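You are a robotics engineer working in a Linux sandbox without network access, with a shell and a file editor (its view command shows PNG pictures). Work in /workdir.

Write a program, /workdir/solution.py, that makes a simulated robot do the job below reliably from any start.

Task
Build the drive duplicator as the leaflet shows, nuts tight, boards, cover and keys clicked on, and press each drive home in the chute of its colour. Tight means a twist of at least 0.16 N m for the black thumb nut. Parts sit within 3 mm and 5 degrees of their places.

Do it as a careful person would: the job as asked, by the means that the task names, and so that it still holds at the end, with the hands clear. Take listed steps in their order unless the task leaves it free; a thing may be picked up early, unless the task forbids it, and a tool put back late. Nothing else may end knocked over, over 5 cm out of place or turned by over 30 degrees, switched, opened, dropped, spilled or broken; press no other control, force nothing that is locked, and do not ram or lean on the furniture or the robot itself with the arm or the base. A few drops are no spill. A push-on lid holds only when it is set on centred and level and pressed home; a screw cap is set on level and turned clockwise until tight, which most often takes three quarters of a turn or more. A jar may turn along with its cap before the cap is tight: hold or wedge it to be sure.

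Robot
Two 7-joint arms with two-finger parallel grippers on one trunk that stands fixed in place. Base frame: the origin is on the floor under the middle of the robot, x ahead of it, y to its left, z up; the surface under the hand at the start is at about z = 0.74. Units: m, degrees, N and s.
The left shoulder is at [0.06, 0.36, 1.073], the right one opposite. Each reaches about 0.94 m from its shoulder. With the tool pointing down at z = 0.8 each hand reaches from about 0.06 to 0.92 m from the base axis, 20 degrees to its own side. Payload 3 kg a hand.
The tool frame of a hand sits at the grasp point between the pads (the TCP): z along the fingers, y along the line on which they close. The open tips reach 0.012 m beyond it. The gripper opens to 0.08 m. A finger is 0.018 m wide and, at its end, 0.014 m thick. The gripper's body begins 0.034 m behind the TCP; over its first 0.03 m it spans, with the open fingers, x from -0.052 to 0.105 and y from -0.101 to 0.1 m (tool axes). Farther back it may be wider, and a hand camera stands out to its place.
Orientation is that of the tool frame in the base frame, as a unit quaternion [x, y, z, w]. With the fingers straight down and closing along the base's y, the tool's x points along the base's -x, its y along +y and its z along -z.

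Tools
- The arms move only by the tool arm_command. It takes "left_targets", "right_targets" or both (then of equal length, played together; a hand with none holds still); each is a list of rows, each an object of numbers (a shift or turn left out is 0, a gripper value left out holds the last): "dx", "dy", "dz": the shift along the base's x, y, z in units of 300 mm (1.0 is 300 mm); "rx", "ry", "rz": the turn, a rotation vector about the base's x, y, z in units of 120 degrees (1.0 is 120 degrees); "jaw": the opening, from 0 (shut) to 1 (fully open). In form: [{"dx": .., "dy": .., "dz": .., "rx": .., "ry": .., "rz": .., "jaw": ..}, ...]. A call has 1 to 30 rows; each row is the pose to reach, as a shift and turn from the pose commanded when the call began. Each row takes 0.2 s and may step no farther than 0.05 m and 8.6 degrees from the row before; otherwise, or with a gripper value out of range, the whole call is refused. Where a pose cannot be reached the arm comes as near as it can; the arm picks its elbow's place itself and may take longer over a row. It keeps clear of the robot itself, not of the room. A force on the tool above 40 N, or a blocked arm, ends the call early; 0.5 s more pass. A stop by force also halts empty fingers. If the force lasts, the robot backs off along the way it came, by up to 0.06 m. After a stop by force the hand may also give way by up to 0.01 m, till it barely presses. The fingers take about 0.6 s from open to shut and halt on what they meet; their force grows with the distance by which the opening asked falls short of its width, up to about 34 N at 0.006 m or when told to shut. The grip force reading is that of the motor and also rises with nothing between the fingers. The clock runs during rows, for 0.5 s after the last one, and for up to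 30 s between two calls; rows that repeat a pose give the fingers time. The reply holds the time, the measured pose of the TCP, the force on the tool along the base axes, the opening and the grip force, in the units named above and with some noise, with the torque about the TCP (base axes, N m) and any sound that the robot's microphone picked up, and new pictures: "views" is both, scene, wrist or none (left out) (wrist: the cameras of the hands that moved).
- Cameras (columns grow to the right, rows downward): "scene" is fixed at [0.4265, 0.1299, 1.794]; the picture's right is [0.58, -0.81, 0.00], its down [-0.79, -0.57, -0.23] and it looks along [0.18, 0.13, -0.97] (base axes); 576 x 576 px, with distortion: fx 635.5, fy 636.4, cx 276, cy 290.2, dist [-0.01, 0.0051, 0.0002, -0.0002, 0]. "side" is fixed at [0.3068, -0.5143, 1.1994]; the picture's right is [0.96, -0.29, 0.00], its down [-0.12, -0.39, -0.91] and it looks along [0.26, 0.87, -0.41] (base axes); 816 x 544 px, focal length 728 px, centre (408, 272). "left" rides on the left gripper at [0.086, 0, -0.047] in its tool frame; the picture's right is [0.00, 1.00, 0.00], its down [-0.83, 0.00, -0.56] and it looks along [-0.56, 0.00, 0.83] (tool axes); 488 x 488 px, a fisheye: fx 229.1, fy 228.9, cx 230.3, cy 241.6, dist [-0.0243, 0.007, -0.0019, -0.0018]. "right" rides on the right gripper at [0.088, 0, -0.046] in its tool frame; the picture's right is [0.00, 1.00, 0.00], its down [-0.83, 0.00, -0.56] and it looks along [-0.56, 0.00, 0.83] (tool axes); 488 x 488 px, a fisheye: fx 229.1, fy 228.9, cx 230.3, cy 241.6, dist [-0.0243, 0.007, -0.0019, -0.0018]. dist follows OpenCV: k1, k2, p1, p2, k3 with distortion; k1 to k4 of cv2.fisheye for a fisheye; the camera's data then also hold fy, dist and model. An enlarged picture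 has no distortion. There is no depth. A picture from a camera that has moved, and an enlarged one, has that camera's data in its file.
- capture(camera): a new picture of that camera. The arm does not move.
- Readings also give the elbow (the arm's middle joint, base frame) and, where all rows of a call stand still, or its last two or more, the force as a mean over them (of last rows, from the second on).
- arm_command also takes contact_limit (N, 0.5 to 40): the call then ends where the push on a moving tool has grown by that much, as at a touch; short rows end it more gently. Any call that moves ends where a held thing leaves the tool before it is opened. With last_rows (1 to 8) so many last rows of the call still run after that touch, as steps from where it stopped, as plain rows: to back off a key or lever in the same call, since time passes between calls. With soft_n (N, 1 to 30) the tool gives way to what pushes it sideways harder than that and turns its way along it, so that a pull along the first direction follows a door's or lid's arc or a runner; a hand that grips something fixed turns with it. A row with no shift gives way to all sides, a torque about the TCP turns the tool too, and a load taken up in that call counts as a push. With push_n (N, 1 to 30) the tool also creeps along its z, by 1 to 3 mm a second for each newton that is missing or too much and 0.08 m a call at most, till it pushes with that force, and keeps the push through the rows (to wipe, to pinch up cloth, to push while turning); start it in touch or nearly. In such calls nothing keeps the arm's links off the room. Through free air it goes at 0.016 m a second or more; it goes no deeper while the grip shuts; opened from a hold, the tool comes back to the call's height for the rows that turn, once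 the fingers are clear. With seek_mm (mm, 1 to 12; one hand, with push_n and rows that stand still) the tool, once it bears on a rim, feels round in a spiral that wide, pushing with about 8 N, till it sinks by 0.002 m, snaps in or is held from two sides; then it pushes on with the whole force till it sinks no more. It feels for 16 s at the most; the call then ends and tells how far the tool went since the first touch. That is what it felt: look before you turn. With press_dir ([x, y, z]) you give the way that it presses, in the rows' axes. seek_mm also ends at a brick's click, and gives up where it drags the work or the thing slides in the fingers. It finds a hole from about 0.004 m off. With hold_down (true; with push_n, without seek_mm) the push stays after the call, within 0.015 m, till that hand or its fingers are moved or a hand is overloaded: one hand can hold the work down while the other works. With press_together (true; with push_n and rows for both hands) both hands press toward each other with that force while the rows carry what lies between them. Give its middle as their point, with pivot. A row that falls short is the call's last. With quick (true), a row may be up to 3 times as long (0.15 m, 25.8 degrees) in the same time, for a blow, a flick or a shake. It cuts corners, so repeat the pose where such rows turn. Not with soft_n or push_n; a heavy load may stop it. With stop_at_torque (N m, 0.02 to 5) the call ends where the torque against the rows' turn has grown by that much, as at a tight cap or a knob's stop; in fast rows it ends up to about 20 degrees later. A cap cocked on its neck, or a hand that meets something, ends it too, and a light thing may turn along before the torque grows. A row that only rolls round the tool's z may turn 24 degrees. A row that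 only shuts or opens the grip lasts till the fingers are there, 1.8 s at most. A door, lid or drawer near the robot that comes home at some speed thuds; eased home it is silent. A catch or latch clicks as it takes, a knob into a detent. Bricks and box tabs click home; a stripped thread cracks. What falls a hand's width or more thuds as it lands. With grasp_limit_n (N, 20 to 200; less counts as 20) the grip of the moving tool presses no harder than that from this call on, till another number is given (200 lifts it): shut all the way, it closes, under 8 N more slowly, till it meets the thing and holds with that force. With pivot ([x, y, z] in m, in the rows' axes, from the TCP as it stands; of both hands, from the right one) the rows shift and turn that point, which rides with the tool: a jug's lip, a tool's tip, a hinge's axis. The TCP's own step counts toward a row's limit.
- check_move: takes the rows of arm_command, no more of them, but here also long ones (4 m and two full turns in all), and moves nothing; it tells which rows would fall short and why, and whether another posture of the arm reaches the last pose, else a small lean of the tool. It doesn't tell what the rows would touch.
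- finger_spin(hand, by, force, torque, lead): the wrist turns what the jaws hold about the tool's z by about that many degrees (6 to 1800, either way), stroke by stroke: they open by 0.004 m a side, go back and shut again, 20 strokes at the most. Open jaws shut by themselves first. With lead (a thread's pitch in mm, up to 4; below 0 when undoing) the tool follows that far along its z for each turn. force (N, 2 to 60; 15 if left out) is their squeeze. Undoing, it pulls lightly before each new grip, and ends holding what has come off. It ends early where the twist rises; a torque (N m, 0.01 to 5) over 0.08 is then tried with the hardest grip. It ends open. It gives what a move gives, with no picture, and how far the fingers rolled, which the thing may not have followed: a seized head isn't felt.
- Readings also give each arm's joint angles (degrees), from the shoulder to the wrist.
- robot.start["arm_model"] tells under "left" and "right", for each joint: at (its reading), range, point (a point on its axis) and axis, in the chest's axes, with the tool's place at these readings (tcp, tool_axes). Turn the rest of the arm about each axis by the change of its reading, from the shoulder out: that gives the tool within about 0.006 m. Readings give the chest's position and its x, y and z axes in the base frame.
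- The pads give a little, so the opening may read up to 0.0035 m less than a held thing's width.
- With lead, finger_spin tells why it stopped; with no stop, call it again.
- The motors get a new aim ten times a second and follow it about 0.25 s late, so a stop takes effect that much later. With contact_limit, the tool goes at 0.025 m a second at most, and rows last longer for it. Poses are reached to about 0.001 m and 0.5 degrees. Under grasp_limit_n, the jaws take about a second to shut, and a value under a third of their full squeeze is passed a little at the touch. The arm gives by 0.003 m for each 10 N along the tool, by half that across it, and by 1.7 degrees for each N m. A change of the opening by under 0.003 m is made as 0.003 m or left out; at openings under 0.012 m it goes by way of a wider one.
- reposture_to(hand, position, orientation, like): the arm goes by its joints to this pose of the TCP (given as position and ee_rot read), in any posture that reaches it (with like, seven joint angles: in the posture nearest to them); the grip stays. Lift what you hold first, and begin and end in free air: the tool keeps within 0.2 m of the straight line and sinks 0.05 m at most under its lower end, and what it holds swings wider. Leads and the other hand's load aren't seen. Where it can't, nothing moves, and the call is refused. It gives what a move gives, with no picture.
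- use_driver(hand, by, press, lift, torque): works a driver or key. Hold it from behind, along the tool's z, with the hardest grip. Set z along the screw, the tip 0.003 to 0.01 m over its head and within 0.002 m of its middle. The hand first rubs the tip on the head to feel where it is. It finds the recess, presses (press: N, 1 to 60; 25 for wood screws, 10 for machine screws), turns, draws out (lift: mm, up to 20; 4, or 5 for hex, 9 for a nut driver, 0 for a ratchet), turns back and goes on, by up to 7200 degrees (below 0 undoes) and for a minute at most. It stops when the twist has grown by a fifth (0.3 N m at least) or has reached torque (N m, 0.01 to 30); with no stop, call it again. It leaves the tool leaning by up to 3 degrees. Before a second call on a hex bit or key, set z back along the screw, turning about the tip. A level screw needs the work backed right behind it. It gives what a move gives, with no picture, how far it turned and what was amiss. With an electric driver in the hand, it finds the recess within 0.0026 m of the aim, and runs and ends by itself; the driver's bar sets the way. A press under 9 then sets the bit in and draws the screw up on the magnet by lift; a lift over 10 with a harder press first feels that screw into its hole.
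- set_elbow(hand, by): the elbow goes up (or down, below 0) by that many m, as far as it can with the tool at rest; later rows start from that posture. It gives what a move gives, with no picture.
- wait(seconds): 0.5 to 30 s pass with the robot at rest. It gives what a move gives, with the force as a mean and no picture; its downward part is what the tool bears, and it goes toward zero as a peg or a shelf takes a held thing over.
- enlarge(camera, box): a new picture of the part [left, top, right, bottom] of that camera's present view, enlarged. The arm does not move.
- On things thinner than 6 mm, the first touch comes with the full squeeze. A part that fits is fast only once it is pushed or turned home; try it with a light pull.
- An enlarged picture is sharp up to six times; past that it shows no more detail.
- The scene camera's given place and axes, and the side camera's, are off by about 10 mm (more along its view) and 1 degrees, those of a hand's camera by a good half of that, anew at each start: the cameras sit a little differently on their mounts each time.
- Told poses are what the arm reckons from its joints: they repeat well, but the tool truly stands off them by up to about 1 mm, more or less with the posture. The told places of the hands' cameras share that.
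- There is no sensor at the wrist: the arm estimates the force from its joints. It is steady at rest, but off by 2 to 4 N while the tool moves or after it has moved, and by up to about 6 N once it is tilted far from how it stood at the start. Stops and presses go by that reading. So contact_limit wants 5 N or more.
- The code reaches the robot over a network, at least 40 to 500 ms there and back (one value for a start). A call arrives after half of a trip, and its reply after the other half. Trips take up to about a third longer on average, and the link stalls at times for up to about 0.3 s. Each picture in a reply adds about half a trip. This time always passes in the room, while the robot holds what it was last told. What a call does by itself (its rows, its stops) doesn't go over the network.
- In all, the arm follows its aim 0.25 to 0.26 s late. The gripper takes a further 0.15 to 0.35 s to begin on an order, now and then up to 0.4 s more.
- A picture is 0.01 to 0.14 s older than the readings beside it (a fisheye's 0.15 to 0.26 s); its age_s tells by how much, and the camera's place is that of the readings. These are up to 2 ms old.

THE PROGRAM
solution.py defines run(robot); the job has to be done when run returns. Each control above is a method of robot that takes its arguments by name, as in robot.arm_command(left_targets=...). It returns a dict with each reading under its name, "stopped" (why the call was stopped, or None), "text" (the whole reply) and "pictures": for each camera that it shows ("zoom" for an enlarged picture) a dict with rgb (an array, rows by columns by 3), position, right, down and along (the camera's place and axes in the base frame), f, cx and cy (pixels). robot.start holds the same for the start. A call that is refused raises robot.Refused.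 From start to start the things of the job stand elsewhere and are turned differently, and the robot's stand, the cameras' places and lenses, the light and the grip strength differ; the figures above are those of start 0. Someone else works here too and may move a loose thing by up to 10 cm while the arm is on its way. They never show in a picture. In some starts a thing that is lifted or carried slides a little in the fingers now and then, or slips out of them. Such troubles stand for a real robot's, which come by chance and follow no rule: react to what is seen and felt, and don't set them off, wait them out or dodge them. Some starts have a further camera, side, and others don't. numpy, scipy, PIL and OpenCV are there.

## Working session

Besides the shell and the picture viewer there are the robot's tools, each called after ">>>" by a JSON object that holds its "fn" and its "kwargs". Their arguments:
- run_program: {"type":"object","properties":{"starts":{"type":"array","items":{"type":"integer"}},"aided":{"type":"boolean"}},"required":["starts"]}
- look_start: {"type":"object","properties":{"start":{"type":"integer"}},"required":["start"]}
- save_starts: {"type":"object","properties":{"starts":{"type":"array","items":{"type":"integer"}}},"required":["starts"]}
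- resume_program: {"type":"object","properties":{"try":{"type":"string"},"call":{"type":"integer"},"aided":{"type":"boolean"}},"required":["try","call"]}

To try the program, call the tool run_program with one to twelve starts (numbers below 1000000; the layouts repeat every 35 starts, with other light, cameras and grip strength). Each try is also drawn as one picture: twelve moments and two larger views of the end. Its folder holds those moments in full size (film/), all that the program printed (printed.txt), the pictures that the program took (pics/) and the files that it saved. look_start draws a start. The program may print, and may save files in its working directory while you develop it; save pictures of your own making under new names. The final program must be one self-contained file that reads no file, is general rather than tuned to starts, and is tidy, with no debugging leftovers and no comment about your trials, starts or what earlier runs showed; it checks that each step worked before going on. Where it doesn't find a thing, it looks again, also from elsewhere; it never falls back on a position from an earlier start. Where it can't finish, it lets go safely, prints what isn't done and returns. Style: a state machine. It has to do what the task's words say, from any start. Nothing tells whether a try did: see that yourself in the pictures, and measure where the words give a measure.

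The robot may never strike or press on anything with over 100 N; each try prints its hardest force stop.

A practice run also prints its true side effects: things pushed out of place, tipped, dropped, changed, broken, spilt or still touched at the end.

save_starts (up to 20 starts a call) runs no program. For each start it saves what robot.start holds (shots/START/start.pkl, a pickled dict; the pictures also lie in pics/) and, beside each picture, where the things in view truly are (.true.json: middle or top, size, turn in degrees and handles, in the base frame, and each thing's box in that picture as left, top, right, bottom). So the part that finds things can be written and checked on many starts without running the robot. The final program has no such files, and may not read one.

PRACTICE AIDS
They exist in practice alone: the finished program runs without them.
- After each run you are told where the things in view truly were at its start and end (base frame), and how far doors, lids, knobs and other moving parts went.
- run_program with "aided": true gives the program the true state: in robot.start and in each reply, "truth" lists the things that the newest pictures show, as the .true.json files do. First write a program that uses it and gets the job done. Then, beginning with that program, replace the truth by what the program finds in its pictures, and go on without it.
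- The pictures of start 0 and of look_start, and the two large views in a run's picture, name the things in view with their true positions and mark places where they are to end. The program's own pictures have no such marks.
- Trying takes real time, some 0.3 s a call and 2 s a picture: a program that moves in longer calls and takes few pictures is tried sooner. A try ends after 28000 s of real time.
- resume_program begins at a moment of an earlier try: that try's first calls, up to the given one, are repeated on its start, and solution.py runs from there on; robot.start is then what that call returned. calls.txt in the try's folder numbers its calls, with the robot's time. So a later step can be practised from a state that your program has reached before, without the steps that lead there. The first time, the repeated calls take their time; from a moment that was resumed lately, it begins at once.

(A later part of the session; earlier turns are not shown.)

```bash
cd /workdir && cat src/c_parts.py src/f_plan.py
```

```text
# ---------------------------------------------------------------- the parts of the kit (mm, from the middle of the foot)

ROWS = {"A": 49, "B": 5}
LETTERS = {"A": ([(-4.7, -4.4), (-1.25, 4.7)], [(1.25, 4.7), (4.7, -4.4)], [(-1.7, -2.5), (1.7, -2.5)]),
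           "B": ([(-4.45, -4.6), (-4.45, 4.6)], [(-3.8, 5.25), (1.2, 5.25), (3.4, 4.4), (4.1, 2.5)],
                 [(-3.8, -5.25), (1.3, -5.25), (3.6, -4.5), (4.7, -2.4)])}
STUDS = ((-88, 27), (88, 27))
STEMS = (2, 26, 50)
PLATE = 10
PANEL = -47


def base_shape():
    s = Shape(3.0)
    s.solids += [Solid(rectangle(-103, 103, -74, 74), 3, 7.5), Solid(rectangle(-101, 101, -72, 72), 2, PLATE)]
    s.rim(rectangle(-104, 104, -75, 75), PLATE, trim=4, radius=3.7, weight=0.5)
    s.rim(rectangle(-104, 104, -75, 75), 2, face=-1, trim=4, radius=3.7, weight=0.2)
    s.pitch = 0.8
    for row, strokes in LETTERS.items():
        for stroke in strokes:
            for (x0, y0), (x1, y1) in zip(stroke, stroke[1:]):
                s.edge((x0, y0 + ROWS[row], PLATE), (x1, y1 + ROWS[row], PLATE), UP, UP, weight=2)
    for x, y in [(x, y) for y in ROWS.values() for x in (-66, -35, 28, 66)] + [(-48, -47), (36, -55)]:
        s.cylinder(x, y, 3, PLATE, 13, top=0.3, foot=1)
        s.cylinder(x, y, 2, 13, 15, sides=0)
    for x, y in STUDS:
        s.cylinder(x, y, 2.95, PLATE, 37.5, top=0, foot=1)
        s.ring(x, y, 2.95, 38.7, radius=1.5)
    return s.done()


def board_shape(length, width, top):
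    s = Shape()
    s.box(-length, length, -width, width, top - 1.6, top, sides=0)
    s.box(0.2 - length, length - 0.2, 0.1 - width, width - 0.1, 0, top - 1.6, top=0, foot=0.5, corner=1.5)
    return s


def connector_shape():
    s = board_shape(45, 13, 7.6)
    s.box(-42, 1.2, 7.45, 11.6, 7.6, 14.3, foot=0.5)
    return s.done()


def switch_shape():
    s = board_shape(60, 16, 7.8)
    s.box(-52, -16, -4.9, 4.9, 7.8, 14, foot=0.5)
    for x in STEMS:
        s.box(x - 6, x + 6, -6, 6, 7.8, 11.3, sides=0)
        s.box(x - 2.3, x + 2.3, -2.3, 2.3, 11.3, 21.9, foot=0.5)
    return s.done()


def chute_shape():
    s = Shape(1.5)
    for side in (-1, 1):
        s.solids += [Solid(rectangle(-55.2, 55.2, *sorted(side * np.array([14.5, 17.5]))), 0, 51.8),
                     Solid(rectangle(*sorted(side * np.array([52.2, 55.2])), -17.5, 17.5), 0, 51.8)]
        s.box(*sorted(side * np.array([54, 98])), -12, 12, 0, 5.8, foot=0.5)
        s.ring(side * 66, 0, 3.25, 5.8, wall=-1)
    outline = rectangle(-55.2, 55.2, -17.5, 17.5)
    s.rim(outline, 51.8)
    s.rim(outline, 0, face=-1, weight=0.5)
    s.uprights(outline, 0, 51.8)
    s.rim(rectangle(-51.3, 51.3, -13.55, 13.55), 49.7, wall=-1)
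    return s.done()


def clamp_shape():
    s = Shape(0.7)
    s.box(-10, 10, -32, 32, 5.3, 15, foot=1, corner=2.2)
    s.box(-9.6, 9.6, -9.3, 9.3, 0, 5.3, top=0, foot=0.5)
    s.ring(0, 0, 3.35, 15, wall=-1)
    return s.done()


def nut_shape():
    s = Shape(0.6)
    s.cylinder(0, 0, 11.7, 0, 10.5, top=0, sides=0.5, foot=0.5)
    s.cylinder(0, 0, 11, 10.5, 11.5, sides=0)
    s.ring(0, 0, 3.35, 11.5, wall=-1)
    return s.done()


def display_shape():
    s = Shape(0.7)
    s.box(-20.85, 20.85, -8.95, 8.95, 6.2, 17, foot=1)
    s.box(-15, 15, -1.8, 1.8, 0, 6.2, top=0, foot=1)
    s.rim(rectangle(-18.1, 18.1, -6.55, 6.55), 17)
    return s.done()


def cover_shape():
    s = Shape()
    s.box(-63.5, 63.5, -19.5, 19.5, 0, 16.1, foot=0.5, corner=2.2)
    s.rim(rectangle(-56, -12, -10, 10), 16.1, wall=-1)
    for x in STEMS:
        s.rim(rectangle(x - 3.6, x + 3.6, -3.6, 3.6), 16.1, wall=-1)
    return s.done()


def key_shape():
    s = Shape(0.5)
    s.cylinder(0, 0, 7.5, 0, 9.7, top=0, foot=1)
    s.solids.append(Solid(circle(0, 0, 6.5, 12), 9.7, 10.9))
    s.ring(0, 0, 7.5, 10.9, radius=1.2)
    return s.done()


def drive_shape():
    s = Shape(1.5)
    s.solids += [Solid(rectangle(-50.8, 50.8, -11, 13), 0, 144), Solid(rectangle(-46, 46, -13, 0), 0, 141),
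                 Solid(rectangle(-44, 44, -10, 10), 144, 147)]
    s.rim(rectangle(-40.2, 40.2, -9.3, 9.3), 147)
    s.edge((-45, -11, 144.2), (45, -11, 144.2), UP, (0, -1, 0), weight=0.3)
    for x in (-50.8, 50.8):
        out = (np.sign(x), 0, 0)
        s.edge((40.2 * out[0], -8.5, 147), (40.2 * out[0], 8.5, 147), UP, out, weight=2)
        s.edge((x, 13, 1), (x, 13, 143), out, (0, 1, 0), weight=0.3)
        s.edge((x, -10.5, 1), (x, -10.5, 141), out, out, weight=0.15)
        s.edge((x, -9, 143.8), (x, 12, 143.8), UP, out, weight=0.5)
        s.edge((x, -9, 0), (x, 12, 0), -UP, out, weight=1.5)
        for hole in (circle(6.7, z, 1.6, 8) for z in (28.5, 70.1, 130.1)):
            for p, q in zip(hole, np.roll(hole, -1, 0)):
                s.edge((x, *p), (x, *q), out, out, weight=2.5)
    return s.done()


class Grip:
    """A way to hold a part: the tool's pose T in the part's frame and the width between the pads.

    The tips are at (x, y, z) in mm. They close along the part's y, or along its x for a yaw of 90. Where reach or room
    is short, the hand meets the part askew, at the pose `first`. The part then lines up with the pads more or less."""

    def __init__(self, x, y, z, yaw, pitch, width, cost, roll, skew):
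        R, slant = tool_down(yaw, pitch), math.radians(math.hypot(roll, skew))
        self.T = pose(np.array([x, y, z + 8 * abs(math.sin(math.radians(pitch)))]) * MM - 12 * MM * R[:, 2], R)
        self.first = pose(apply(self.T, 4 * MM * UP), rot_z(skew) @ R @ rot_x(roll)) @ place(z=-4)
        self.width, self.askew = width * MM, slant > 0
        self.widest = (width + 18 * math.sin(slant)) / math.cos(slant) * MM
        self.opening = min(OPEN, self.widest + 10 * MM)
        tips = [(u * 9 * MM, v * (self.opening / 2 + 13 * MM), 12 * MM) for u in (-1, 1) for v in (-1, 1)]
        self.first[2, 3] += max(0.0, 0.5 * MM - apply(self.first, tips)[:, 2].min())
        self.cost = cost + (pitch / 25) ** 2 + (6 + abs(roll) + abs(skew) / 4) * self.askew


def grips(spots, yaw, width, cost=0.0, pitches=(0, -12, 12, -18, -24, 24, -36), both_ways=True, slants=((0, 0),)):
    return [Grip(x, y, z, yaw + flip, pitch, width, cost + extra, *slant) for x, y, z, extra in spots
            for flip in ((0, 180) if both_ways else (0,)) for pitch in pitches for slant in slants]


def askew(spots, yaw, width, rolls, skews=(), pitches=(0, -12, 12, -24, 24, -36), both_ways=False):
    rolls, skews = ([0] + [sign * angle for angle in angles for sign in (-1, 1)] for angles in (rolls, skews))
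    return grips(spots, yaw, width, 0, pitches, both_ways, [(roll, skew) for roll in rolls for skew in skews][1:])


class Paint:
    """A patch of one colour on top of a part. Colours are tones less those of the base."""

    def __init__(self, colour, x, y, z):
        light = np.exp(np.linalg.solve(TONES, colour))
        self.colours = np.log(light + GLARES[:, None]) @ TONES.T
        self.leeway = (0.4, 0.1, 0.09) + np.abs(self.colours) * (0, 0.2, 0.25)
        spans = [np.linspace(*span, 5) if np.ndim(span) else [span] for span in (x, y, z)]
        self.points = np.stack(np.meshgrid(*spans), -1).reshape(-1, 3) * MM

    def agreement(self, tones):
        """How well these tones agree with the paint under more or less glare, from 0 to 1."""
        misses = np.sum(((tones[:, None] - self.colours) / self.leeway) ** 2, -1)
        return np.mean(np.max(np.exp(-0.5 * misses - 0.7 * GLARES), 1))


GLARES = np.array([0, 0.12, 0.3, 0.6])
GREY, WHITE, BLACK = (-0.05, 0, 0), (0.2, 0.02, 0.03), (-1.15, -0.03, 0)
GREEN, TEAL, ORANGE = (-0.65, -0.42, 0), (-0.55, -0.5, -0.16), (-0.4, 0.31, 0.47)
RED, YELLOW, SCREEN = (-0.67, 0.58, 0.3), (-0.17, 0.1, 0.55), (-0.17, -0.05, 0.09)


class Kind:
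    """A kind of part. top is the height of its clearest rims; turns lists the turns that leave it the same.

    A part that clicks on has presses: ways to set the fingertips on its middle."""

    def __init__(self, name, shape, top, paints, turns=(0,), holds=(), presses=()):
        self.name, self.shape, self.top, self.paints = name, shape, top * MM, paints
        self.turns, self.grips, self.presses, self.round = turns, holds, presses, len(turns) > 2


def presses(x, y, z, yaws, opening=0):
    return [grip for yaw in yaws for grip in grips([(x, y, z, 0)], yaw, opening, pitches=(0, -10, 10, -20, 20))]


HALF, ROUND = (0, 180), tuple(range(0, 360, 15))
CHUTE_GRIPS = (grips([(x, 0, 36, abs(x) / 15) for x in (0, -25, 25)], 0, 35, both_ways=False)
               + grips([(x, y, 38, abs(x) / 15) for x in (0, -25, 25) for y in (-15.5, 15.5)], 0, 4, 0.5,
                       both_ways=False)
               + grips([(x, 0, 36, 0) for x in (-53.2, 53.2)], 90, 4, 2.0, (0, -8, 8, -16, 16), False)
               + grips([(x, 0, 39, 0) for x in (-53.2, 53.2)], 90, 4, 2.0, (-24, 24, -30, 30), False)
               + askew([(0, 0, 36, 0)], 0, 35, (8, 16, 24)))
KEY_GRIPS = grips([(0, 0, 2, 0)], 0, 15, both_ways=False) + askew([(0, 0, 2, 0)], 0, 15, [8])
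DRIVE_GRIPS = (grips([(0, 0, 126, 0), (0, 0, 132, 2), (-25, 0, 126, 5), (25, 0, 126, 5)], 0, 26, pitches=range(-60, 61, 10))
               + askew([(0, 0, 126, 0)], 0, 26, (5, 10, 15, 20, 25), (), range(-45, 46, 15), True))

BASE = Kind("base", base_shape(), 7, [Paint(GREY, (-90, 90), (-68, -62), PLATE)])
CONNECTOR = Kind("connector board", connector_shape(), 7.6,
                 [Paint(GREEN, (5, 40), (-11, -8), 7.6), Paint(GREEN, (-40, 40), (-6, 0), 7.6),
                  Paint(BLACK, (-38, -3), (9, 10), 14.3)],
                 holds=grips([(x, 0, 1.5, abs(x) / 10) for x in (0, -18, 18)], 0, 26)
                 + grips([(-20, 9.5, 8.6, 0)], 90, 44, 4.0)
                 + askew([(-8, 9.5, 8.6, 0)], 0, 4.2, [8], (20, 40), both_ways=True), presses=presses(0, -3, 7.6, [90]))
CHUTE, KEY, DRIVE = chute_shape(), key_shape(), drive_shape()
TEAL_CHUTE, ORANGE_CHUTE = (
    Kind(name + " chute", CHUTE, 51, [Paint(colour, (-50, 50), y, 51.3) for y in (-15.6, 15.6)], HALF, CHUTE_GRIPS)
    for name, colour in (("teal", TEAL), ("orange", ORANGE)))
CLAMP = Kind("clamp bar", clamp_shape(), 15, [Paint(GREY, (-6, 6), y, 15) for y in ((-28, -8), (8, 28))], HALF,
             grips([(0, 0, 6.5, 0)], 90, 20, 1.0, both_ways=False) + grips([(0, 0, 6.5, 0)], 0, 64, both_ways=False)
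             + askew([(0, 0, 6.5, 0)], 90, 20, [8], (20, 35, 50)))
NUT = Kind("thumb nut", nut_shape(), 11.5, [Paint(BLACK, (-7, 7), (-7, 7), 11.5)], ROUND,
           grips([(0, 0, 2, 0)], 0, 23.5, pitches=(0, -8, 8, -16, 16, 24, *range(-39, -23, 3)), both_ways=False)
           + askew([(0, 0, 2, 0)], 0, 23.5, [8]))
SWITCH = Kind("switch board", switch_shape(), 7.2,
              [Paint(GREEN, (-55, 55), y, 7.8) for y in (-12, 12)] + [Paint(BLACK, (-48, -20), (-3, 3), 14)],
              holds=grips([(26, 0, 14.8, 0)], 90, 52.6, 2.0) + grips([(14, 0, 14.8, 0)], 90, 28.6, 2.0)
              + grips([(x, 0, 1.5, abs(x) / 8) for x in (0, -25, 25, -50, 50)], 0, 32)
              + askew([(2, 0, 13, 0)], 0, 4.6, (8, 16), (20, 40), both_ways=True),
              presses=presses(-24, 0, 14, [0]))
DISPLAY = Kind("display", display_shape(), 17, [Paint(SCREEN, (-14, 14), (-4, 4), 17)], HALF,
               grips([(0, 0, 7.5, 0)], 0, 18, both_ways=False) + grips([(0, 0, 7.5, 0)], 90, 41.7, both_ways=False)
               + askew([(0, 0, 7.5, 0)], 0, 18, [8], (20, 35, 50)) + askew([(0, 0, 7.5, 0)], 90, 41.7, (), (12, 24)),
               presses(0, 0, 17, [0, 90]))
COVER = Kind("cover", cover_shape(), 16.1, [Paint(BLACK, (-58, 58), y, 16.1) for y in (-15, 15)],
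             holds=grips([(x, 0, 4, abs(x) / 20) for x in (0, -25, 25)], 0, 39)
             + grips([(x, 0, 2, 0) for x in (-62.5, 62.5)], 0, 39, 3.0, (-36, -30, -24, -18, 18, 24, 30, 36))
             + askew([(0, 0, 4, 0), (-40, 0, 4, 2), (40, 0, 4, 2)], 0, 39, [8], (20, 35), both_ways=True),
             presses=presses(0, 0, 16.1, [0], 12))
WHITE_KEY, RED_KEY, YELLOW_KEY = (
    Kind(name + " key", KEY, 10, [Paint(colour, (-4, 4), (-4, 4), 10.9)], ROUND, KEY_GRIPS, presses(0, 0, 10.9, [0]))
    for name, colour in (("white", WHITE), ("red", RED), ("yellow", YELLOW)))
TEAL_DRIVE, ORANGE_DRIVE = (
    Kind(name + " drive", DRIVE, 146, [Paint(colour, x, (-6, 6), 147) for x in ((-35, -5), (5, 35))],
         holds=DRIVE_GRIPS, presses=presses(0, 0, 147, [0, 45, 90, 135]))
    for name, colour in (("teal", TEAL), ("orange", ORANGE)))


class Seat:
    """A place in the duplicator. The part first meets it `entry` mm above it, and slides in freely to `rest` mm."""

    def __init__(self, kind, label, x, y, z, entry, rest):
        self.kind, self.name, self.T = kind, (label + " " + kind.name).strip(), place(x, y, z)
        self.entry, self.rest = entry * MM, rest * MM


LEAFLET = [
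    [Seat(CONNECTOR, side, 0, y, PLATE, 5, 1) for side, y in zip(("rear", "front"), ROWS.values())],
    [Seat(TEAL_CHUTE, "", 0, ROWS["A"], PLATE, 15, 0), Seat(ORANGE_CHUTE, "", 0, ROWS["B"], PLATE, 15, 0)],
    [Seat(CLAMP, side, x, y, PLATE + 0.6, 28.5, 0) for side, (x, y) in zip(HANDS, STUDS)],
    [Seat(NUT, side, x, y, PLATE + 15.6, 13.5, 6.4) for side, (x, y) in zip(HANDS, STUDS)],
    [Seat(SWITCH, "", 0, PANEL, PLATE, 5, 1)],
    [Seat(DISPLAY, "", -34, PANEL, PLATE + 7.8, 6.5, 1.5)],
    [Seat(COVER, "", 0, PANEL, PLATE, 25, 1.5)],
    [Seat(kind, "", x, PANEL, PLATE + 16.5, 6, 1.5) for kind, x in zip((WHITE_KEY, RED_KEY, YELLOW_KEY), STEMS)],
    [Seat(kind, "", 0, y, PLATE + 8.5, 44, 6) for kind, y in zip((TEAL_DRIVE, ORANGE_DRIVE), ROWS.values())],
]
# ---------------------------------------------------------------- what stands where, and how the hand gets past it

HAND_BOXES = MM * np.array([[(-19, -102, -45), (19, 102, -34)], [(-24, -104, -110), (24, 104, -45)],
                            [(-53, -30, -110), (45, 30, -45)], [(45, -20, -95), (108, 20, -48)]])
HAND_CORNERS = np.array([(x, y, z) for box in HAND_BOXES for x in box[:, 0] for y in box[:, 1] for z in box[:, 2]])
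FINGER_BONUS = 3 * MM
LEAST_ROOM, AMPLE_ROOM = 3.2 * MM, 14 * MM
RELEASE = 3 * MM


def box_room(points, low, high):
    d = np.maximum(low - points, points - high)
    return np.linalg.norm(np.maximum(d, 0), axis=-1) + np.minimum(d.max(-1), 0)


def hand_room(points, opening, slack):
    """How far the hand is from these points, given in the tool's frame. The fingers may come nearer than the rest."""
    x, y, z = points.T
    across = np.abs(y) - opening / 2
    thickness = 13.5 * MM + 0.2 * (12 * MM - z)
    d = np.stack([np.abs(x) - 9 * MM, np.maximum(-across, across - thickness),
                  np.maximum(z - 12 * MM, -36 * MM - z)])
    room = np.linalg.norm(np.maximum(d, 0), axis=0) + np.minimum(d.max(0), 0) + FINGER_BONUS
    return min([room.min()] + [box_room(points, *box).min() + slack for box in HAND_BOXES])


class Thing:
    def __init__(self, kind, T):
        self.kind, self.T, self.seat, self.relays = kind, T, None, 0


class Obstacles:
    """Points that the arm keeps away from, together with the table and the wall on the left.

    With slack, the hand's body and the links may use up the margins that their models have."""

    def __init__(self, points, table, wall, slack=0.0):
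        self.points, self.table, self.wall, self.slack = points, table, wall, slack
        self.tall = points[points[:, 2] > table + 0.06]

    def near(self, T, reach):
        close = np.abs(self.points[:, :2] - T[:2, 3]).max(1) < reach
        return self.points[close & (self.points[:, 2] > T[2, 3] - reach + 0.1)]

    def hand(self, T, opening, load=None):
        """The room round the hand at the pose T, and round its load (a shape and its pose in the tool's frame)."""
        corners = apply(T, HAND_CORNERS)
        room = min(corners[:, 2].min() - self.table, self.wall - corners[:, 1].max() - 5 * MM)
        points = self.near(T, 0.17)
        if len(points):
            room = min(room, hand_room(apply(inv(T), points), opening, self.slack))
        if load:
            shape, at = load[0], T @ load[1]
            corners = apply(at, shape.corners)
            room = min(room, corners[:, 2].min() - self.table, self.wall - corners[:, 1].max())
            points = self.near(at, 0.15)
            if len(points):
                room = min(room, box_room(apply(inv(at), points), shape.low, shape.high).min())
        return room

    def links(self, centres):
        room = np.minimum(centres[:, 2] - self.table, self.wall - centres[:, 1])
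        if len(self.tall):
            room = np.minimum(room, cdist(centres, self.tall).min(1) + 4 * self.slack)
        return (room - LINK_RADII).min() - 10 * MM


def pose_costs(arm, poses, rise):
    """What it costs in reach to go down by rise to each of these poses, and the postures at them."""
    q, low = arm.solve(poses)
    _, high = arm.solve([shifted(T, rise * UP) for T in poses], q)
    ends = np.minimum(low, high)
    return q, np.where(ends > 3, 4 * np.exp(-ends / 8) + (q[:, 4] / 90) ** 2, np.inf)


def room_cost(arm, q, obstacles, opening, rise):
    """What it costs in room to go straight down by rise to the posture q."""
    centres, T = arm.spheres(q)
    room = obstacles.links(centres[0])
    for up in (0, 0.15, 0.4, 0.7, 1):
        room = min(room, obstacles.hand(shifted(T[0], up * rise * UP), opening))
        if room < LEAST_ROOM:
            return np.inf
    return 3 * math.exp((LEAST_ROOM - room) / (2 * MM))


class Approach:
    """How one hand can come down, in each of these grips, on a part that has one of the poses in places.

    The room is worked out only as needed. Tool poses at which something went wrong before cost more."""

    def __init__(self, hand, grips, places, obstacles, rise, picking, mishaps):
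        self.hand, self.grips, self.places = hand, grips, places
        self.obstacles, self.rise, self.picking, self.known = obstacles, rise, picking, {}
        poses = np.array([at @ (grip.first if picking else grip.T) for grip in grips for at in places])
        q, costs = pose_costs(hand.arm, poses, rise)
        for T in mishaps:
            costs += 3 * (np.linalg.norm((poses - T)[:, :2] * (1, 1, 1, 25), axis=(1, 2)) < 0.5)
        self.postures, self.costs = q.reshape(len(grips), -1, 7), costs.reshape(len(grips), -1)

    def best(self, number):
        """The cost, the part's pose and the posture of the best way to come down in this grip."""
        if number not in self.known:
            grip, best = self.grips[number], (np.inf, None, None)
            opening = grip.opening if self.picking else grip.width + RELEASE
            for i in np.argsort(self.costs[number]):
                cost, q = self.costs[number, i], self.postures[number, i]
                if cost < best[0]:
                    cost += room_cost(self.hand.arm, q, self.obstacles, opening, self.rise)
                    best = min(best, (cost, self.places[i], q), key=lambda way: way[0])
            self.known[number] = best
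        return self.known[number]


class Plan:
    """The cheapest grip in which a hand can both pick a thing up and put it down."""

    def __init__(self, thing, pick, put, bar=np.inf):
        self.thing, self.hand, self.rise, self.cost = thing, pick.hand, put.rise, np.inf
        own = np.array([grip.cost for grip in pick.grips])
        bounds = own + pick.costs.min(1) + put.costs.min(1)
        for i in np.argsort(bounds):
            if bounds[i] < min(bar, self.cost) and pick.best(i)[0] < np.inf:
                cost = own[i] + pick.best(i)[0] + put.best(i)[0]
                if cost < self.cost:
                    self.cost, self.grip = cost, pick.grips[i]
                    (_, self.start, self.first), (_, self.goal, self.last) = pick.best(i), put.best(i)


def cheapest(thing, picks, puts, bar=np.inf):
    """The best of the hands' plans that costs less than bar, or None."""
    best = None
    for pick, put in zip(picks, puts):
        plan = Plan(thing, pick, put, bar)
        if plan.cost < bar:
            best, bar = plan, plan.cost
    return best


def way(arm, q0, q1):
    """Postures that take the tool from q0 to q1 along a straight line, turning about the upright."""
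    share = np.linspace(0, 1, 13)[:, None]
    along = arm.chain(q0 + share * (q1 - q0))[2]
    yaw = np.unwrap([yaw_of(T[:3, :3] @ DOWN) for T in along], period=360)
    A, B = (pose(along[i, :3, 3], rot_z(-yaw[i]) @ along[i, :3, :3]) for i in (0, -1))
    lean = math.degrees(math.acos(min(1.0, -max(A[2, 2], B[2, 2]))))
    n = math.ceil(max(np.linalg.norm(B[:3, 3] - A[:3, 3]) / 0.3, abs(yaw[-1] - yaw[0]) * lean / 3500,
                      np.abs(q1 - q0)[:6].max() / 70, 0.1))
    share = np.arange(1, n + 1) / n
    poses = [blend(A, B, s) for s in share]
    for T, s in zip(poses, share):
        T[:3, :3] = rot_z(yaw[0] + s * (yaw[-1] - yaw[0])) @ T[:3, :3]
    even = q0 + share[:, None] * (q1 - q0)
    q, ends = arm.solve(poses, even)
    good = (ends > 2) & (np.abs(q - even).max(1) < 50)
    good[-1] = False
    return np.where(good[:, None], q, even)


def way_room(arm, postures, obstacles, opening, load):
    steps = [np.linspace(a, b, 2 + int(np.abs(b - a).max() / 5)) for a, b in zip(postures, postures[1:])]
    return min(min(obstacles.links(centres), obstacles.hand(T, opening, load))
               for centres, T in zip(*arm.spheres(np.vstack(steps))))


def raised(arm, q, height):
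    """The posture with the tool at least that high, drawn in toward the shoulder as far as need be."""
    T = arm.chain(q)[2][0]
    if T[2, 3] > height - 15 * MM:
        return q
    inward = unit((arm.shoulder - T[:3, 3]) * [1, 1, 0])
    above, ends = arm.solve([shifted(T, (height - T[2, 3]) * UP + d * inward) for d in np.arange(8) * 0.02], q)
    return above[np.argmax(ends > 3)] if np.any(ends > 3) else q


def detour(arm, q0, q1):
    """A posture halfway from q0 to q1 but farther out, which keeps the elbow from swinging behind the shoulder."""
    T = arm.chain((q0 + q1) / 2)[2][0]
    q, ends = arm.solve(shifted(T, 0.15 * unit((T[:3, 3] - arm.shoulder) * [1, 1, 0])), (q0 + q1) / 2)
    return q[0] if ends[0] > 3 else (q0 + q1) / 2


def route(arm, q0, q1, obstacles, opening, load):
    """The postures by which the tool gets from q0 to q1 as low as is safe, or None."""
    tightest = min(way_room(arm, [q, q], obstacles, opening, load) for q in (q0, q1))
    best, most = None, min(0, tightest) - 3 * MM
    for direct in (True, False):
        for height in (0, 0.09, 0.13, 0.17, 0.21, 0.26, 0.31, 0.36):
            first, last = (raised(arm, q, obstacles.table + height) for q in (q0, q1))
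            stops = [first, last] if direct else [first, detour(arm, first, last), last]
            postures = [q for a, b in zip(stops, stops[1:]) for q in way(arm, a, b)]
            postures = [first] * (first is not q0) + postures + [q1] * (last is not q1)
            room = way_room(arm, [q0] + postures, obstacles, opening, load)
            if room >= min(25 * MM, 0.8 * tightest):
                return postures
            if room > most:
                best, most = postures, room
    return best
```

```bash
cd /workdir && cat src/h_find.py src/b_shape.py
```

```text
# ---------------------------------------------------------------- searching the table for a shape

BINS = 12


def clear_of_hand(view, uv):
    """Which of these pixels show the table, not the hand."""
    if view.mask is None:
        view.mask = np.ones(view.rgb.shape[:2], np.uint8)
        for shape, T, _ in view.screens:
            corners = apply(inv(view.T) @ T, shape.solids[0].corners)
            lines = np.linspace(corners[:, None], corners[None], 9).reshape(-1, 3)
            seen = view.pixels(lines[lines[:, 2] > 0.2 * np.linalg.norm(lines, axis=1)])
            if len(seen) and (shape is FINGER or not view.model):
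                cv2.fillConvexPoly(view.mask, cv2.convexHull(seen.astype(np.int32)), 0)
        view.mask = cv2.erode(view.mask, np.ones((9, 9), np.uint8), borderValue=0)
    return sample(view.mask, uv) * view.inside(uv) > 0


def edge_maps(views, height, low, high, cell):
    """For each direction, how clearly an edge crosses each cell of a level plane, and where that plane is seen."""
    x, y = (np.arange(a, b, cell) for a, b in zip(low, high))
    maps, seen = np.zeros((BINS, len(x), len(y)), np.float32), np.zeros((len(x), len(y)), bool)
    for view in views:
        rim = np.array([(u, v) for u in (0, 0.5, 1) for v in (0, 0.5, 1)]) * view.size
        rays = view.rays(rim)
        rays[:, 2] = np.minimum(rays[:, 2], -0.1)
        ends = (view.T[:3, 3] + rays * (height - view.T[2, 3]) / rays[:, 2:])[:, :2]
        (i0, j0), (i1, j1) = (np.clip((f(ends, 0) - low) / cell, 0, seen.shape).astype(int) for f in (np.min, np.max))
        if min(i1 - i0, j1 - j0) < 8:
            continue
        uv = np.float32(view.project(np.stack(np.broadcast_arrays(x[i0:i1, None], y[j0:j1], height), -1)))
        valid = cv2.erode(clear_of_hand(view, uv).astype(np.uint8), np.ones((3, 3), np.uint8)) > 0
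        blur = 0.5 * cell * view.f[0] / (view.T[2, 3] - height)
        flat = sample(smoothed(view, 0.7 if blur < 1 else 1.4 if blur < 2 else 2.8), uv)
        edges = directions(flat, 0.014) * valid[..., None]
        clearness = total(edges * edges) + 1e-9
        for k, angle in enumerate(np.arange(BINS) * 2 * np.pi / BINS):
            along = np.maximum(0, edges @ np.float32([-math.cos(angle), math.sin(angle)]))
            np.maximum(maps[k, i0:i1, j0:j1], along * along * along / clearness, out=maps[k, i0:i1, j0:j1])
        seen[i0:i1, j0:j1] |= valid
    return maps, seen


def candidates(views, kind, foot, low, high, count):
    """The likeliest poses of a kind, by the rims of its top, within the corners low and high."""
    shape = kind.shape
    top = np.flatnonzero((shape.a[:, 2] - shape.b[:, 2] > 0.9) & (np.abs(shape.point[:, 2] - kind.top) < 4 * MM))
    top = top[np.linspace(0, len(top) - 1, 56).astype(int)]
    normal = shape.b[top, :2]
    points = shape.point[top, :2] + normal * shape.radius[top, None]
    radius = np.linalg.norm(points, axis=1).max()
    cell = 0.65 * MM + radius / 60
    edge = math.ceil(radius / cell) + 1
    low = np.asarray(low) - edge * cell
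    maps, seen = edge_maps(views, foot + kind.top, low, np.asarray(high) + edge * cell, cell)
    crowd = cv2.blur(maps.mean(0), (9, 9))
    for edges in maps:
        edges[:] = np.where(seen, cv2.GaussianBlur(edges, (0, 0), 0.7) - crowd, 0.15)
    n, m = np.array(seen.shape) - 2 * edge
    best, turn = np.full((n, m), -1.0, np.float32), np.zeros((n, m))
    for yaw in [0] if kind.round else np.linspace(0, 180, round(2 * radius / cell), endpoint=False):
        R = rot_z(yaw)[:2, :2]
        bins = np.round((np.degrees(np.arctan2(normal[:, 1], normal[:, 0])) + yaw) * BINS / 180).astype(int) % BINS
        score = np.zeros((n, m), np.float32)
        for k, (i, j) in zip(bins, edge + np.round(points @ R.T / cell).astype(int)):
            score += maps[k][i:i + n, j:j + m]
        turn[score > best] = yaw
        best = np.maximum(best, score)
    peaks = np.argwhere((best >= cv2.dilate(best, np.ones((9, 9), np.uint8))) & (best > 0.2 * len(top)))
    peaks = peaks[np.argsort(-best[tuple(peaks.T)])[:count]]
    return [(pose((*(low + (p + edge) * cell), foot), rot_z(turn[tuple(p)])), best[tuple(p)] / len(top)) for p in peaks]


def colours(view, kind, paint, T):
    """The tones of a patch of paint, or None where the view doesn't show it."""
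    eye = apply(inv(T), view.T[:3, 3])
    uv = view.project(apply(T, paint.points))
    shown = clear_of_hand(view, uv) & (unit(eye - paint.points)[:, 2] > 0.2)
    shown &= ~kind.shape.hides(paint.points, eye, -0.8 * MM)
    return tones(sample(view.rgb, uv[None, shown]))[0] - view.grey if shown.mean() > 0.5 else None


def likeness(views, kind, T):
    """How well a kind's colours agree with the pictures, from 0 to 1. The best view counts, since others may glare."""
    matches = []
    for paint in kind.paints:
        found = [tones for tones in (colours(view, kind, paint, T) for view in views) if tones is not None]
        if found:
            matches.append(max(map(paint.agreement, found)))
    return np.mean(matches) if matches else 0.0


def showing(views, shape, T):
    """Those of the views that show some of the shape."""
    points = apply(T, np.vstack([shape.corners, shape.middle]))
    return [view for view in views if view.inside(view.project(points)).any()]


def alike(kind, A, B, distance=4 * MM, angle=6):
    """Whether two poses are about the same for a thing of this kind."""
    return np.linalg.norm(A[:3, 3] - B[:3, 3]) < distance and (
        kind.round or min(angle_between(A @ place(yaw=turn), B) for turn in kind.turns) < angle)


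def grounded(shape, T):
    """The pose T, set upright on the table. A drive may stand a little higher, in its rack."""
    return pose((*T[:2, 3], TABLE + 2 * MM * (shape is DRIVE)), rot_z(yaw_of(T)))


def appraise(sets, kind, T):
    """How well the sets of pictures, each taken from one place, bear out a kind near the pose T; and its pose."""
    shape, fits, T = kind.shape, [], grounded(kind.shape, T)
    spread = (3, 3, 1.5, 1, 1, 3) if shape is DRIVE else (3, 3, 0.7, 0.3, 0.3, 3)
    for views in sorted(sets, key=lambda views: np.linalg.norm(views[0].T[:3, 3] - T[:3, 3]))[:3]:
        views = showing(views, shape, T)
        if any(clear_of_hand(view, view.project(apply(T, [kind.top * UP])))[0] for view in views):
            rough, = sweep(views, shape, [T], lattice(np.eye(3)[:2], 4, 1))
            found, support = fit(views, shape, rough, spread, (1.5, 1.0, 0.7))
            fits.append((support * likeness(views, kind, found) ** 0.7, found))
    if not fits:
        return 0.0, T
    fits.sort(key=lambda found: -found[0])
    return np.mean([score for score, _ in fits[:2]]), fits[0][1]


def search(sets, kinds, low, high, count=6):
    """Sightings (score, kind, pose) of these kinds, which have one shape, between the corners low and high."""
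    shape, sightings, tried = kinds[0].shape, [], []
    everywhere = [view for views in sets for view in views]
    for views in sets:
        below, reach = views[0].T[:2, 3], 0.85 * (views[0].T[2, 3] - TABLE)
        near, far = np.maximum(low, below - reach), np.minimum(high, below + reach)
        if np.any(far - near < 0.02):
            continue
        for T, _ in candidates(views, kinds[0], TABLE + 4 * MM * (shape is DRIVE), near, far, count):
            if any(alike(kinds[0], T, other, 2 * MM, 2) for other in tried):
                continue
            tried.append(T)
            for kind in kinds:
                for turned in [T @ place(yaw=yaw) for yaw in (HALF if len(kind.turns) == 1 else (0,))]:
                    if likeness(showing(everywhere, shape, T), kind, turned) > 0.3:
                        score, found = appraise(sets, kind, turned)
                        sightings.append((score, kind, found))
    return sightings


def overlap(kind, T, other, at):
    """Whether two things at these poses would stand in each other."""
    return any(np.mean(box_room(apply(inv(B) @ A, a.skin), b.low, b.high) < 0) > 0.3
               for a, A, b, B in ((kind.shape, T, other.shape, at), (other.shape, at, kind.shape, T)))


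def choose(sightings, wanted, taken=()):
    """The best sightings, as many of each kind as the list wanted names. Small things give way to large ones."""
    wanted, chosen = list(wanted), []
    for score, kind, T in sorted(sightings, key=lambda s: -s[0] - 2 * np.ptp(s[1].shape.corners, axis=0).max()):
        if score > 0.3 and kind in wanted and not any(overlap(kind, T, other.kind, other.T)
                                                      for other in chosen + list(taken)):
            wanted.remove(kind)
            chosen.append(Thing(kind, T))
    return chosen


def stereo(views, things):
    """Points above the table, apart from these things, in whole pictures that were taken side by side."""
    first = views[0]
    known = np.zeros(first.rgb.shape[:2], np.uint8)
    for thing in things:
        for solid in thing.kind.shape.solids:
            hull = cv2.convexHull(first.project(apply(thing.T, solid.corners)).astype(np.int32))
            cv2.fillConvexPoly(known, hull, 1)
    uv = np.stack(np.meshgrid(*(np.arange(0, n, 2.0) for n in first.size)), -1)
    rays, eye = first.rays(uv), first.T[:3, 3]
    valid = (rays[..., 2] < -0.55) & ((rays @ first.tool[:3, :3]) @ (0.2, 0, 1) > 0.1) & clear_of_hand(first, uv)
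    valid &= cv2.dilate(known, np.ones((13, 13), np.uint8))[::2, ::2] == 0
    rays /= -np.minimum(rays[..., 2:], -0.4)
    fine = np.float32(np.stack(np.meshgrid(*(np.arange(n) / 8 for n in first.size)), -1))

    def power(image):
        return cv2.blur(total(image * image), (7, 7))[::2, ::2]

    own, *rest = (image - cv2.GaussianBlur(image, (0, 0), 3) for image in (smoothed(view, 0.7) for view in views))
    detail = power(own)
    drops = 1 / np.linspace(1 / (eye[2] - TABLE + 0.04), 1 / (eye[2] - TABLE - 0.22), 80)
    costs = np.zeros((len(drops), *detail.shape), np.float32)
    for cost, drop in zip(costs, drops):
        for view, image in zip(views[1:], rest):
            seen = sample(image, sample(np.float32(view.project(eye + drop * rays[::4, ::4])), fine))
            cost += power(own - seen) / (detail + 2e-4) / len(rest)
    best = np.clip(costs.argmin(0), 3, len(drops) - 4)
    far, before, at, after, near = (np.take_along_axis(costs, best[None] + k, 0)[0] for k in (-3, -1, 0, 1, 3))
    for k in range(-4, 5):
        np.put_along_axis(costs, np.clip(best[None] + k, 0, len(drops) - 1), 9, 0)
    valid &= (detail > 4e-4) & (at < 0.5) & (np.minimum(far, near) > at + 0.12) & (costs.min(0) > 1.5 * at + 0.08)
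    level = best + np.clip(0.5 * (before - after) / np.maximum(before - 2 * at + after, 1e-6), -1, 1)
    points = eye + rays[valid] * np.interp(level[valid], np.arange(len(drops)), drops)[:, None]
    return points[points[:, 2] > TABLE + 8 * MM]


def columns(clouds, things):
    """Short posts under those points which two of the clouds agree on and none of these things explain."""
    points = np.vstack(clouds)
    witnesses = sum(cKDTree(cloud).query(points, distance_upper_bound=0.02)[0] < 1 for cloud in clouds)
    points = points[(witnesses > 1) & (cKDTree(points).query_ball_point(points, 7 * MM, return_length=True) >= 8)]
    for thing in things:
        points = points[box_room(apply(inv(thing.T), points), thing.kind.shape.low, thing.kind.shape.high) > 10 * MM]
    cells = np.unique(np.round((points - TABLE * UP) / (7 * MM)), axis=0)
    cells = np.unique(np.vstack([cells, cells - (0, 0, 3), cells - (0, 0, 6)]), axis=0)
    return cells[cells[:, 2] > 0] * 7 * MM + TABLE * UP


def left_edge(wholes):
    """The y of the first long straight line on the left, where the mat ends before the wall, or None."""
    low, cell = np.array([0.62, 0.46]), 2 * MM
    maps, seen = edge_maps(wholes, TABLE, low, (0.9, 0.8), cell)
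    share = maps[BINS // 2].sum(0) / np.maximum(seen.sum(0), 40)
    return low[1] + cell * np.argmax(share > 0.75) if share.max() > 0.75 else None


def calibrate(sets, wholes, guess):
    """Finds the error of the camera's mount from sets of pictures of the base and whole ones of the open fingers.

    Gives it together with the base's pose and the share of edges found."""
    spread = np.array([30, 30, 0.5, 0.1, 0.1, 10, 8, 8, 8, 0.8, 0.8, 0.8])
    seen = []
    for views in sets:
        for view in views:
            view.T = view.told
        for T, _ in candidates(views, BASE, TABLE, guess[:2, 3] - 0.04, guess[:2, 3] + 0.04, 1):
            sight = unit(T[:3, 3] - views[0].T[:3, 3])
            poses = [shifted(T @ place(yaw=half + yaw), depth * MM * sight)
                     for half in HALF for yaw in (-1, 0, 1) for depth in range(-15, 16, 5)]
            poses = sweep(views, BASE.shape, poses, lattice(np.eye(3)[:2], 5, 1))
            seen.append((views[0], *best_fit(views, BASE.shape, poses, (3, 3, 4, 1, 1, 1))))
    if len(seen) < 3:
        return np.eye(4), guess, 0.0
    frame = max(seen, key=lambda found: found[2])[1]
    frame = pose((*frame[:2, 3], TABLE), rot_z(yaw_of(frame)))

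    def base(x, view):
        return view.told @ inv(view.told @ twist(x[6:])) @ frame @ twist(x[:6])

    def pads(x, view):
        return view.told @ inv(view.told @ twist(x[6:])) @ view.tool

    def misses(x):
        return np.concatenate([0.3 * x / spread] + [untwist(inv(T) @ base(x, view)) * (2, 2, 1, 1, 1, 4) * support
                                                    for view, T, support in seen])

    rough = least_squares(lambda x: misses(x - 1), np.ones(12), loss="soft_l1", diff_step=1e-3).x - 1
    sights = [(view, BASE.shape, base) for views in sets for view in views]
    x, _ = adjust(sights, rough, spread, (1.5, 1, 0.7))
    for view in map(copy.copy, wholes):
        view.T, view.screens = view.told, []
        sights.append((view, PADS, pads))
    x, support = adjust(sights, x, spread, (3, 2, 1.5, 1, 0.7, 0.5, 0.4))
    return twist(x[6:]), frame @ twist(x[:6]), support
# ---------------------------------------------------------------- shapes

def rectangle(x0, x1, y0, y1):
    return np.array([(x0, y0), (x1, y0), (x1, y1), (x0, y1)], float)


def circle(x, y, r, n):
    a = np.arange(n) * 2 * np.pi / n
    return np.stack([x + r * np.cos(a), y + r * np.sin(a)], -1)


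class Solid:
    """An upright convex prism, given in mm."""

    def __init__(self, outline, z0, z1):
        outline = np.asarray(outline, float) * MM
        d = unit(np.roll(outline, -1, 0) - outline)
        n = np.stack([d[:, 1], -d[:, 0], 0 * d[:, 0]], -1)
        self.normals = np.vstack([n, UP, -UP])
        self.offsets = np.r_[np.sum(n[:, :2] * outline, 1), z1 * MM, -z0 * MM]
        self.corners = np.array([(*p, z * MM) for z in (z0, z1) for p in outline])

    def moved(self, T):
        other = copy.copy(self)
        other.normals, other.corners = self.normals @ T[:3, :3].T, apply(T, self.corners)
        other.offsets = self.offsets + other.normals @ T[:3, 3]
        return other

    def skin(self):
        """Points on the top and down the corners, close enough that no finger passes between them."""
        foot, top = np.split(self.corners, 2)
        lines = [(p, q, 3 * MM) for p, q in zip(top, np.roll(top, -1, 0))]
        lines += [(p, q, 8 * MM) for p, q in zip(top, foot)][::max(1, len(top) // 4)]
        points = [np.linspace(p, q, math.ceil(np.linalg.norm(q - p) / gap), endpoint=False) for p, q, gap in lines]
        x, y = (np.arange(top[:, i].min() + 5 * MM, top[:, i].max(), 9 * MM) for i in (0, 1))
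        grid = np.stack([*np.meshgrid(x, y), np.full((len(y), len(x)), top[0, 2])], -1).reshape(-1, 3)
        return np.vstack(points + [grid[self.distance(grid) < 0.1 * MM]])

    def distance(self, points):
        """A lower bound of the distance of these points, negative inside."""
        d = points @ self.normals.T - self.offsets
        side, height = d[:, :-2].max(1), d[:, -2:].max(1)
        return np.where((side > 0) & (height > 0), np.hypot(side, height), np.maximum(side, height))


class Shape:
    """The solids of a thing and the edges by which it is seen, given in mm and kept in m."""

    def __init__(self, pitch=1.0):
        self.solids, self.rows, self.pitch = [], [], pitch

    def edge(self, p, q, a, b, radius=0.0, weight=1.0):
        """The edge p-q between faces with the normals a and b. A rounded one is given by its axis."""
        p, q = np.array(p, float), np.array(q, float)
        n = max(1, round(np.linalg.norm(q - p) / self.pitch))
        for s in (np.arange(n) + 0.5) / n:
            self.rows.append([*(p + s * (q - p)) * MM, *unit(q - p), *a, *b, radius * MM, weight])

    def rim(self, outline, z, face=1, wall=1, trim=0.6, radius=0.0, weight=1.0):
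        """The edges round a level face that looks up (1) or down (-1); wall is -1 round a hole."""
        for p, q in zip(outline, np.roll(outline, -1, 0)):
            d = unit(q - p)
            n = wall * np.array([d[1], -d[0], 0])
            inward = -radius * (n + face * UP)
            self.edge(np.r_[p + trim * d, z] + inward, np.r_[q - trim * d, z] + inward, face * UP, n,
                      radius, weight)

    def ring(self, x, y, r, z, face=1, wall=1, radius=0.0, weight=1.0):
        n = max(12, round(2 * np.pi * r / self.pitch))
        for c, s in circle(0, 0, 1, n):
            out = wall * np.array([c, s, 0])
            p = np.array([x + r * c, y + r * s, z]) - radius * (out + face * UP)
            self.rows.append([*p * MM, -s, c, 0, *(face * UP), *out, radius * MM, weight])

    def uprights(self, outline, z0, z1, radius=0.0, weight=1.0):
        d = unit(np.roll(outline, -1, 0) - outline)
        n = np.stack([d[:, 1], -d[:, 0], 0 * d[:, 0]], -1)
        for p, a, b in zip(outline, np.roll(n, 1, 0), n):
            p = p - radius * (a + b)[:2]
            self.edge((*p, z0 + 0.5), (*p, z1 - 0.5), a, b, radius, weight)

    def box(self, x0, x1, y0, y1, z0, z1, top=1.0, sides=1.0, foot=0.0, corner=0.0):
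        outline = rectangle(x0, x1, y0, y1)
        cut = 0.55 * corner + 0.01
        self.solids.append(Solid([(x0 + cut, y0), (x1 - cut, y0), (x1, y0 + cut), (x1, y1 - cut), (x1 - cut, y1),
                                  (x0 + cut, y1), (x0, y1 - cut), (x0, y0 + cut)] if corner else outline, z0, z1))
        if top:
            self.rim(outline, z1, trim=corner + 0.6, weight=top)
        if foot:
            self.rim(outline, z0, face=-1, trim=corner + 0.6, weight=foot)
        if sides:
            self.uprights(outline, z0, z1, corner, sides)

    def cylinder(self, x, y, r, z0, z1, top=1.0, sides=1.0, foot=0.0):
        self.solids.append(Solid(circle(x, y, r, 12), z0, z1))
        if top:
            self.ring(x, y, r, z1, weight=top)
        if foot:
            self.ring(x, y, r, z0, face=-1, weight=foot)
        if sides:
            self.uprights(rectangle(x - r, x + r, y - r, y + r), z0, z1, r, sides)

    def add(self, other, T, weight=1.0):
        """Takes in another shape that stands at the pose T."""
        self.solids += [solid.moved(T) for solid in other.solids]
        turned = [v @ T[:3, :3].T for v in (other.along, other.a, other.b)]
        if weight:
            self.rows += list(np.column_stack([apply(T, other.point), *turned, other.radius, weight * other.weight]))

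    def done(self):
        rows = np.array(self.rows).reshape(-1, 14)
        self.point, self.along, self.a, self.b = (rows[:, i:i + 3] for i in (0, 3, 6, 9))
        self.radius, self.weight = rows[:, 12], rows[:, 13]
        faces = np.arange(max(len(s.offsets) for s in self.solids))
        self.normals = np.array([s.normals.take(faces, 0, mode="clip") for s in self.solids])
        self.offsets = np.array([s.offsets.take(faces, mode="clip") for s in self.solids])
        self.centres = np.array([s.corners.mean(0) for s in self.solids])
        self.radii = np.array([np.linalg.norm(s.corners - s.corners.mean(0), axis=1).max() for s in self.solids])
        corners = np.vstack([s.corners for s in self.solids])
        self.low, self.high = corners.min(0), corners.max(0)
        self.middle = (self.low + self.high) / 2
        self.corners = np.array([(x, y, z) for x in (self.low[0], self.high[0])
                                 for y in (self.low[1], self.high[1]) for z in (self.low[2], self.high[2])])
        return self

    def skin(self):
        return np.vstack([solid.skin() for solid in self.solids])

    def hides(self, points, eye, grow):
        """Which of these points lie behind the solids, grown by grow, as seen from eye."""
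        sight = unit(eye - points)
        ahead = np.maximum(sight @ self.centres.T - np.sum(sight * points, 1, keepdims=True), 0)
        i, j = np.nonzero(cdist(points, self.centres, "sqeuclidean") - ahead ** 2 < (self.radii + 2 * grow) ** 2)
        normals = self.normals[j]
        room = self.offsets[j] + grow - np.einsum("kfc,kc->kf", normals, points[i])
        rate = np.einsum("kfc,kc->kf", normals, eye - points[i])
        t = room / np.where(np.abs(rate) < 1e-12, 1e-12, rate)
        enter, leave = np.where(rate < 0, t, 0).max(1), np.where(rate >= 0, t, 1).min(1)
        hidden = np.zeros(len(points), bool)
        hidden[i[np.maximum(enter, 0) < np.minimum(leave, 1)]] = True
        return hidden

    def facing(self, eye):
        """Which edge points face eye (in the shape's frame), and where they are as seen from there."""
        sight = eye - self.point
        sight -= self.along * np.sum(sight * self.along, 1, keepdims=True)
        far = np.linalg.norm(sight, axis=1, keepdims=True) + 1e-9
        sight /= far
        fa, fb = np.sum(sight * self.a, 1), np.sum(sight * self.b, 1)
        out = np.cross(self.along, sight)
        out *= np.sign(np.sum(out * (self.a + self.b), 1, keepdims=True))
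        seen = np.where(self.radius > 0, fa * fb < 0, np.maximum(fa, fb) > 0.08)
        return seen, self.point + self.radius[:, None] * unit(out + sight * self.radius[:, None] / far)

    def visible(self, eye):
        """The numbers and places of the edge points that are seen from eye."""
        seen, points = self.facing(eye)
        index = np.flatnonzero(seen)
        index = index[~self.hides(points[index], eye, -0.2 * MM)]
        return index, points[index]
```

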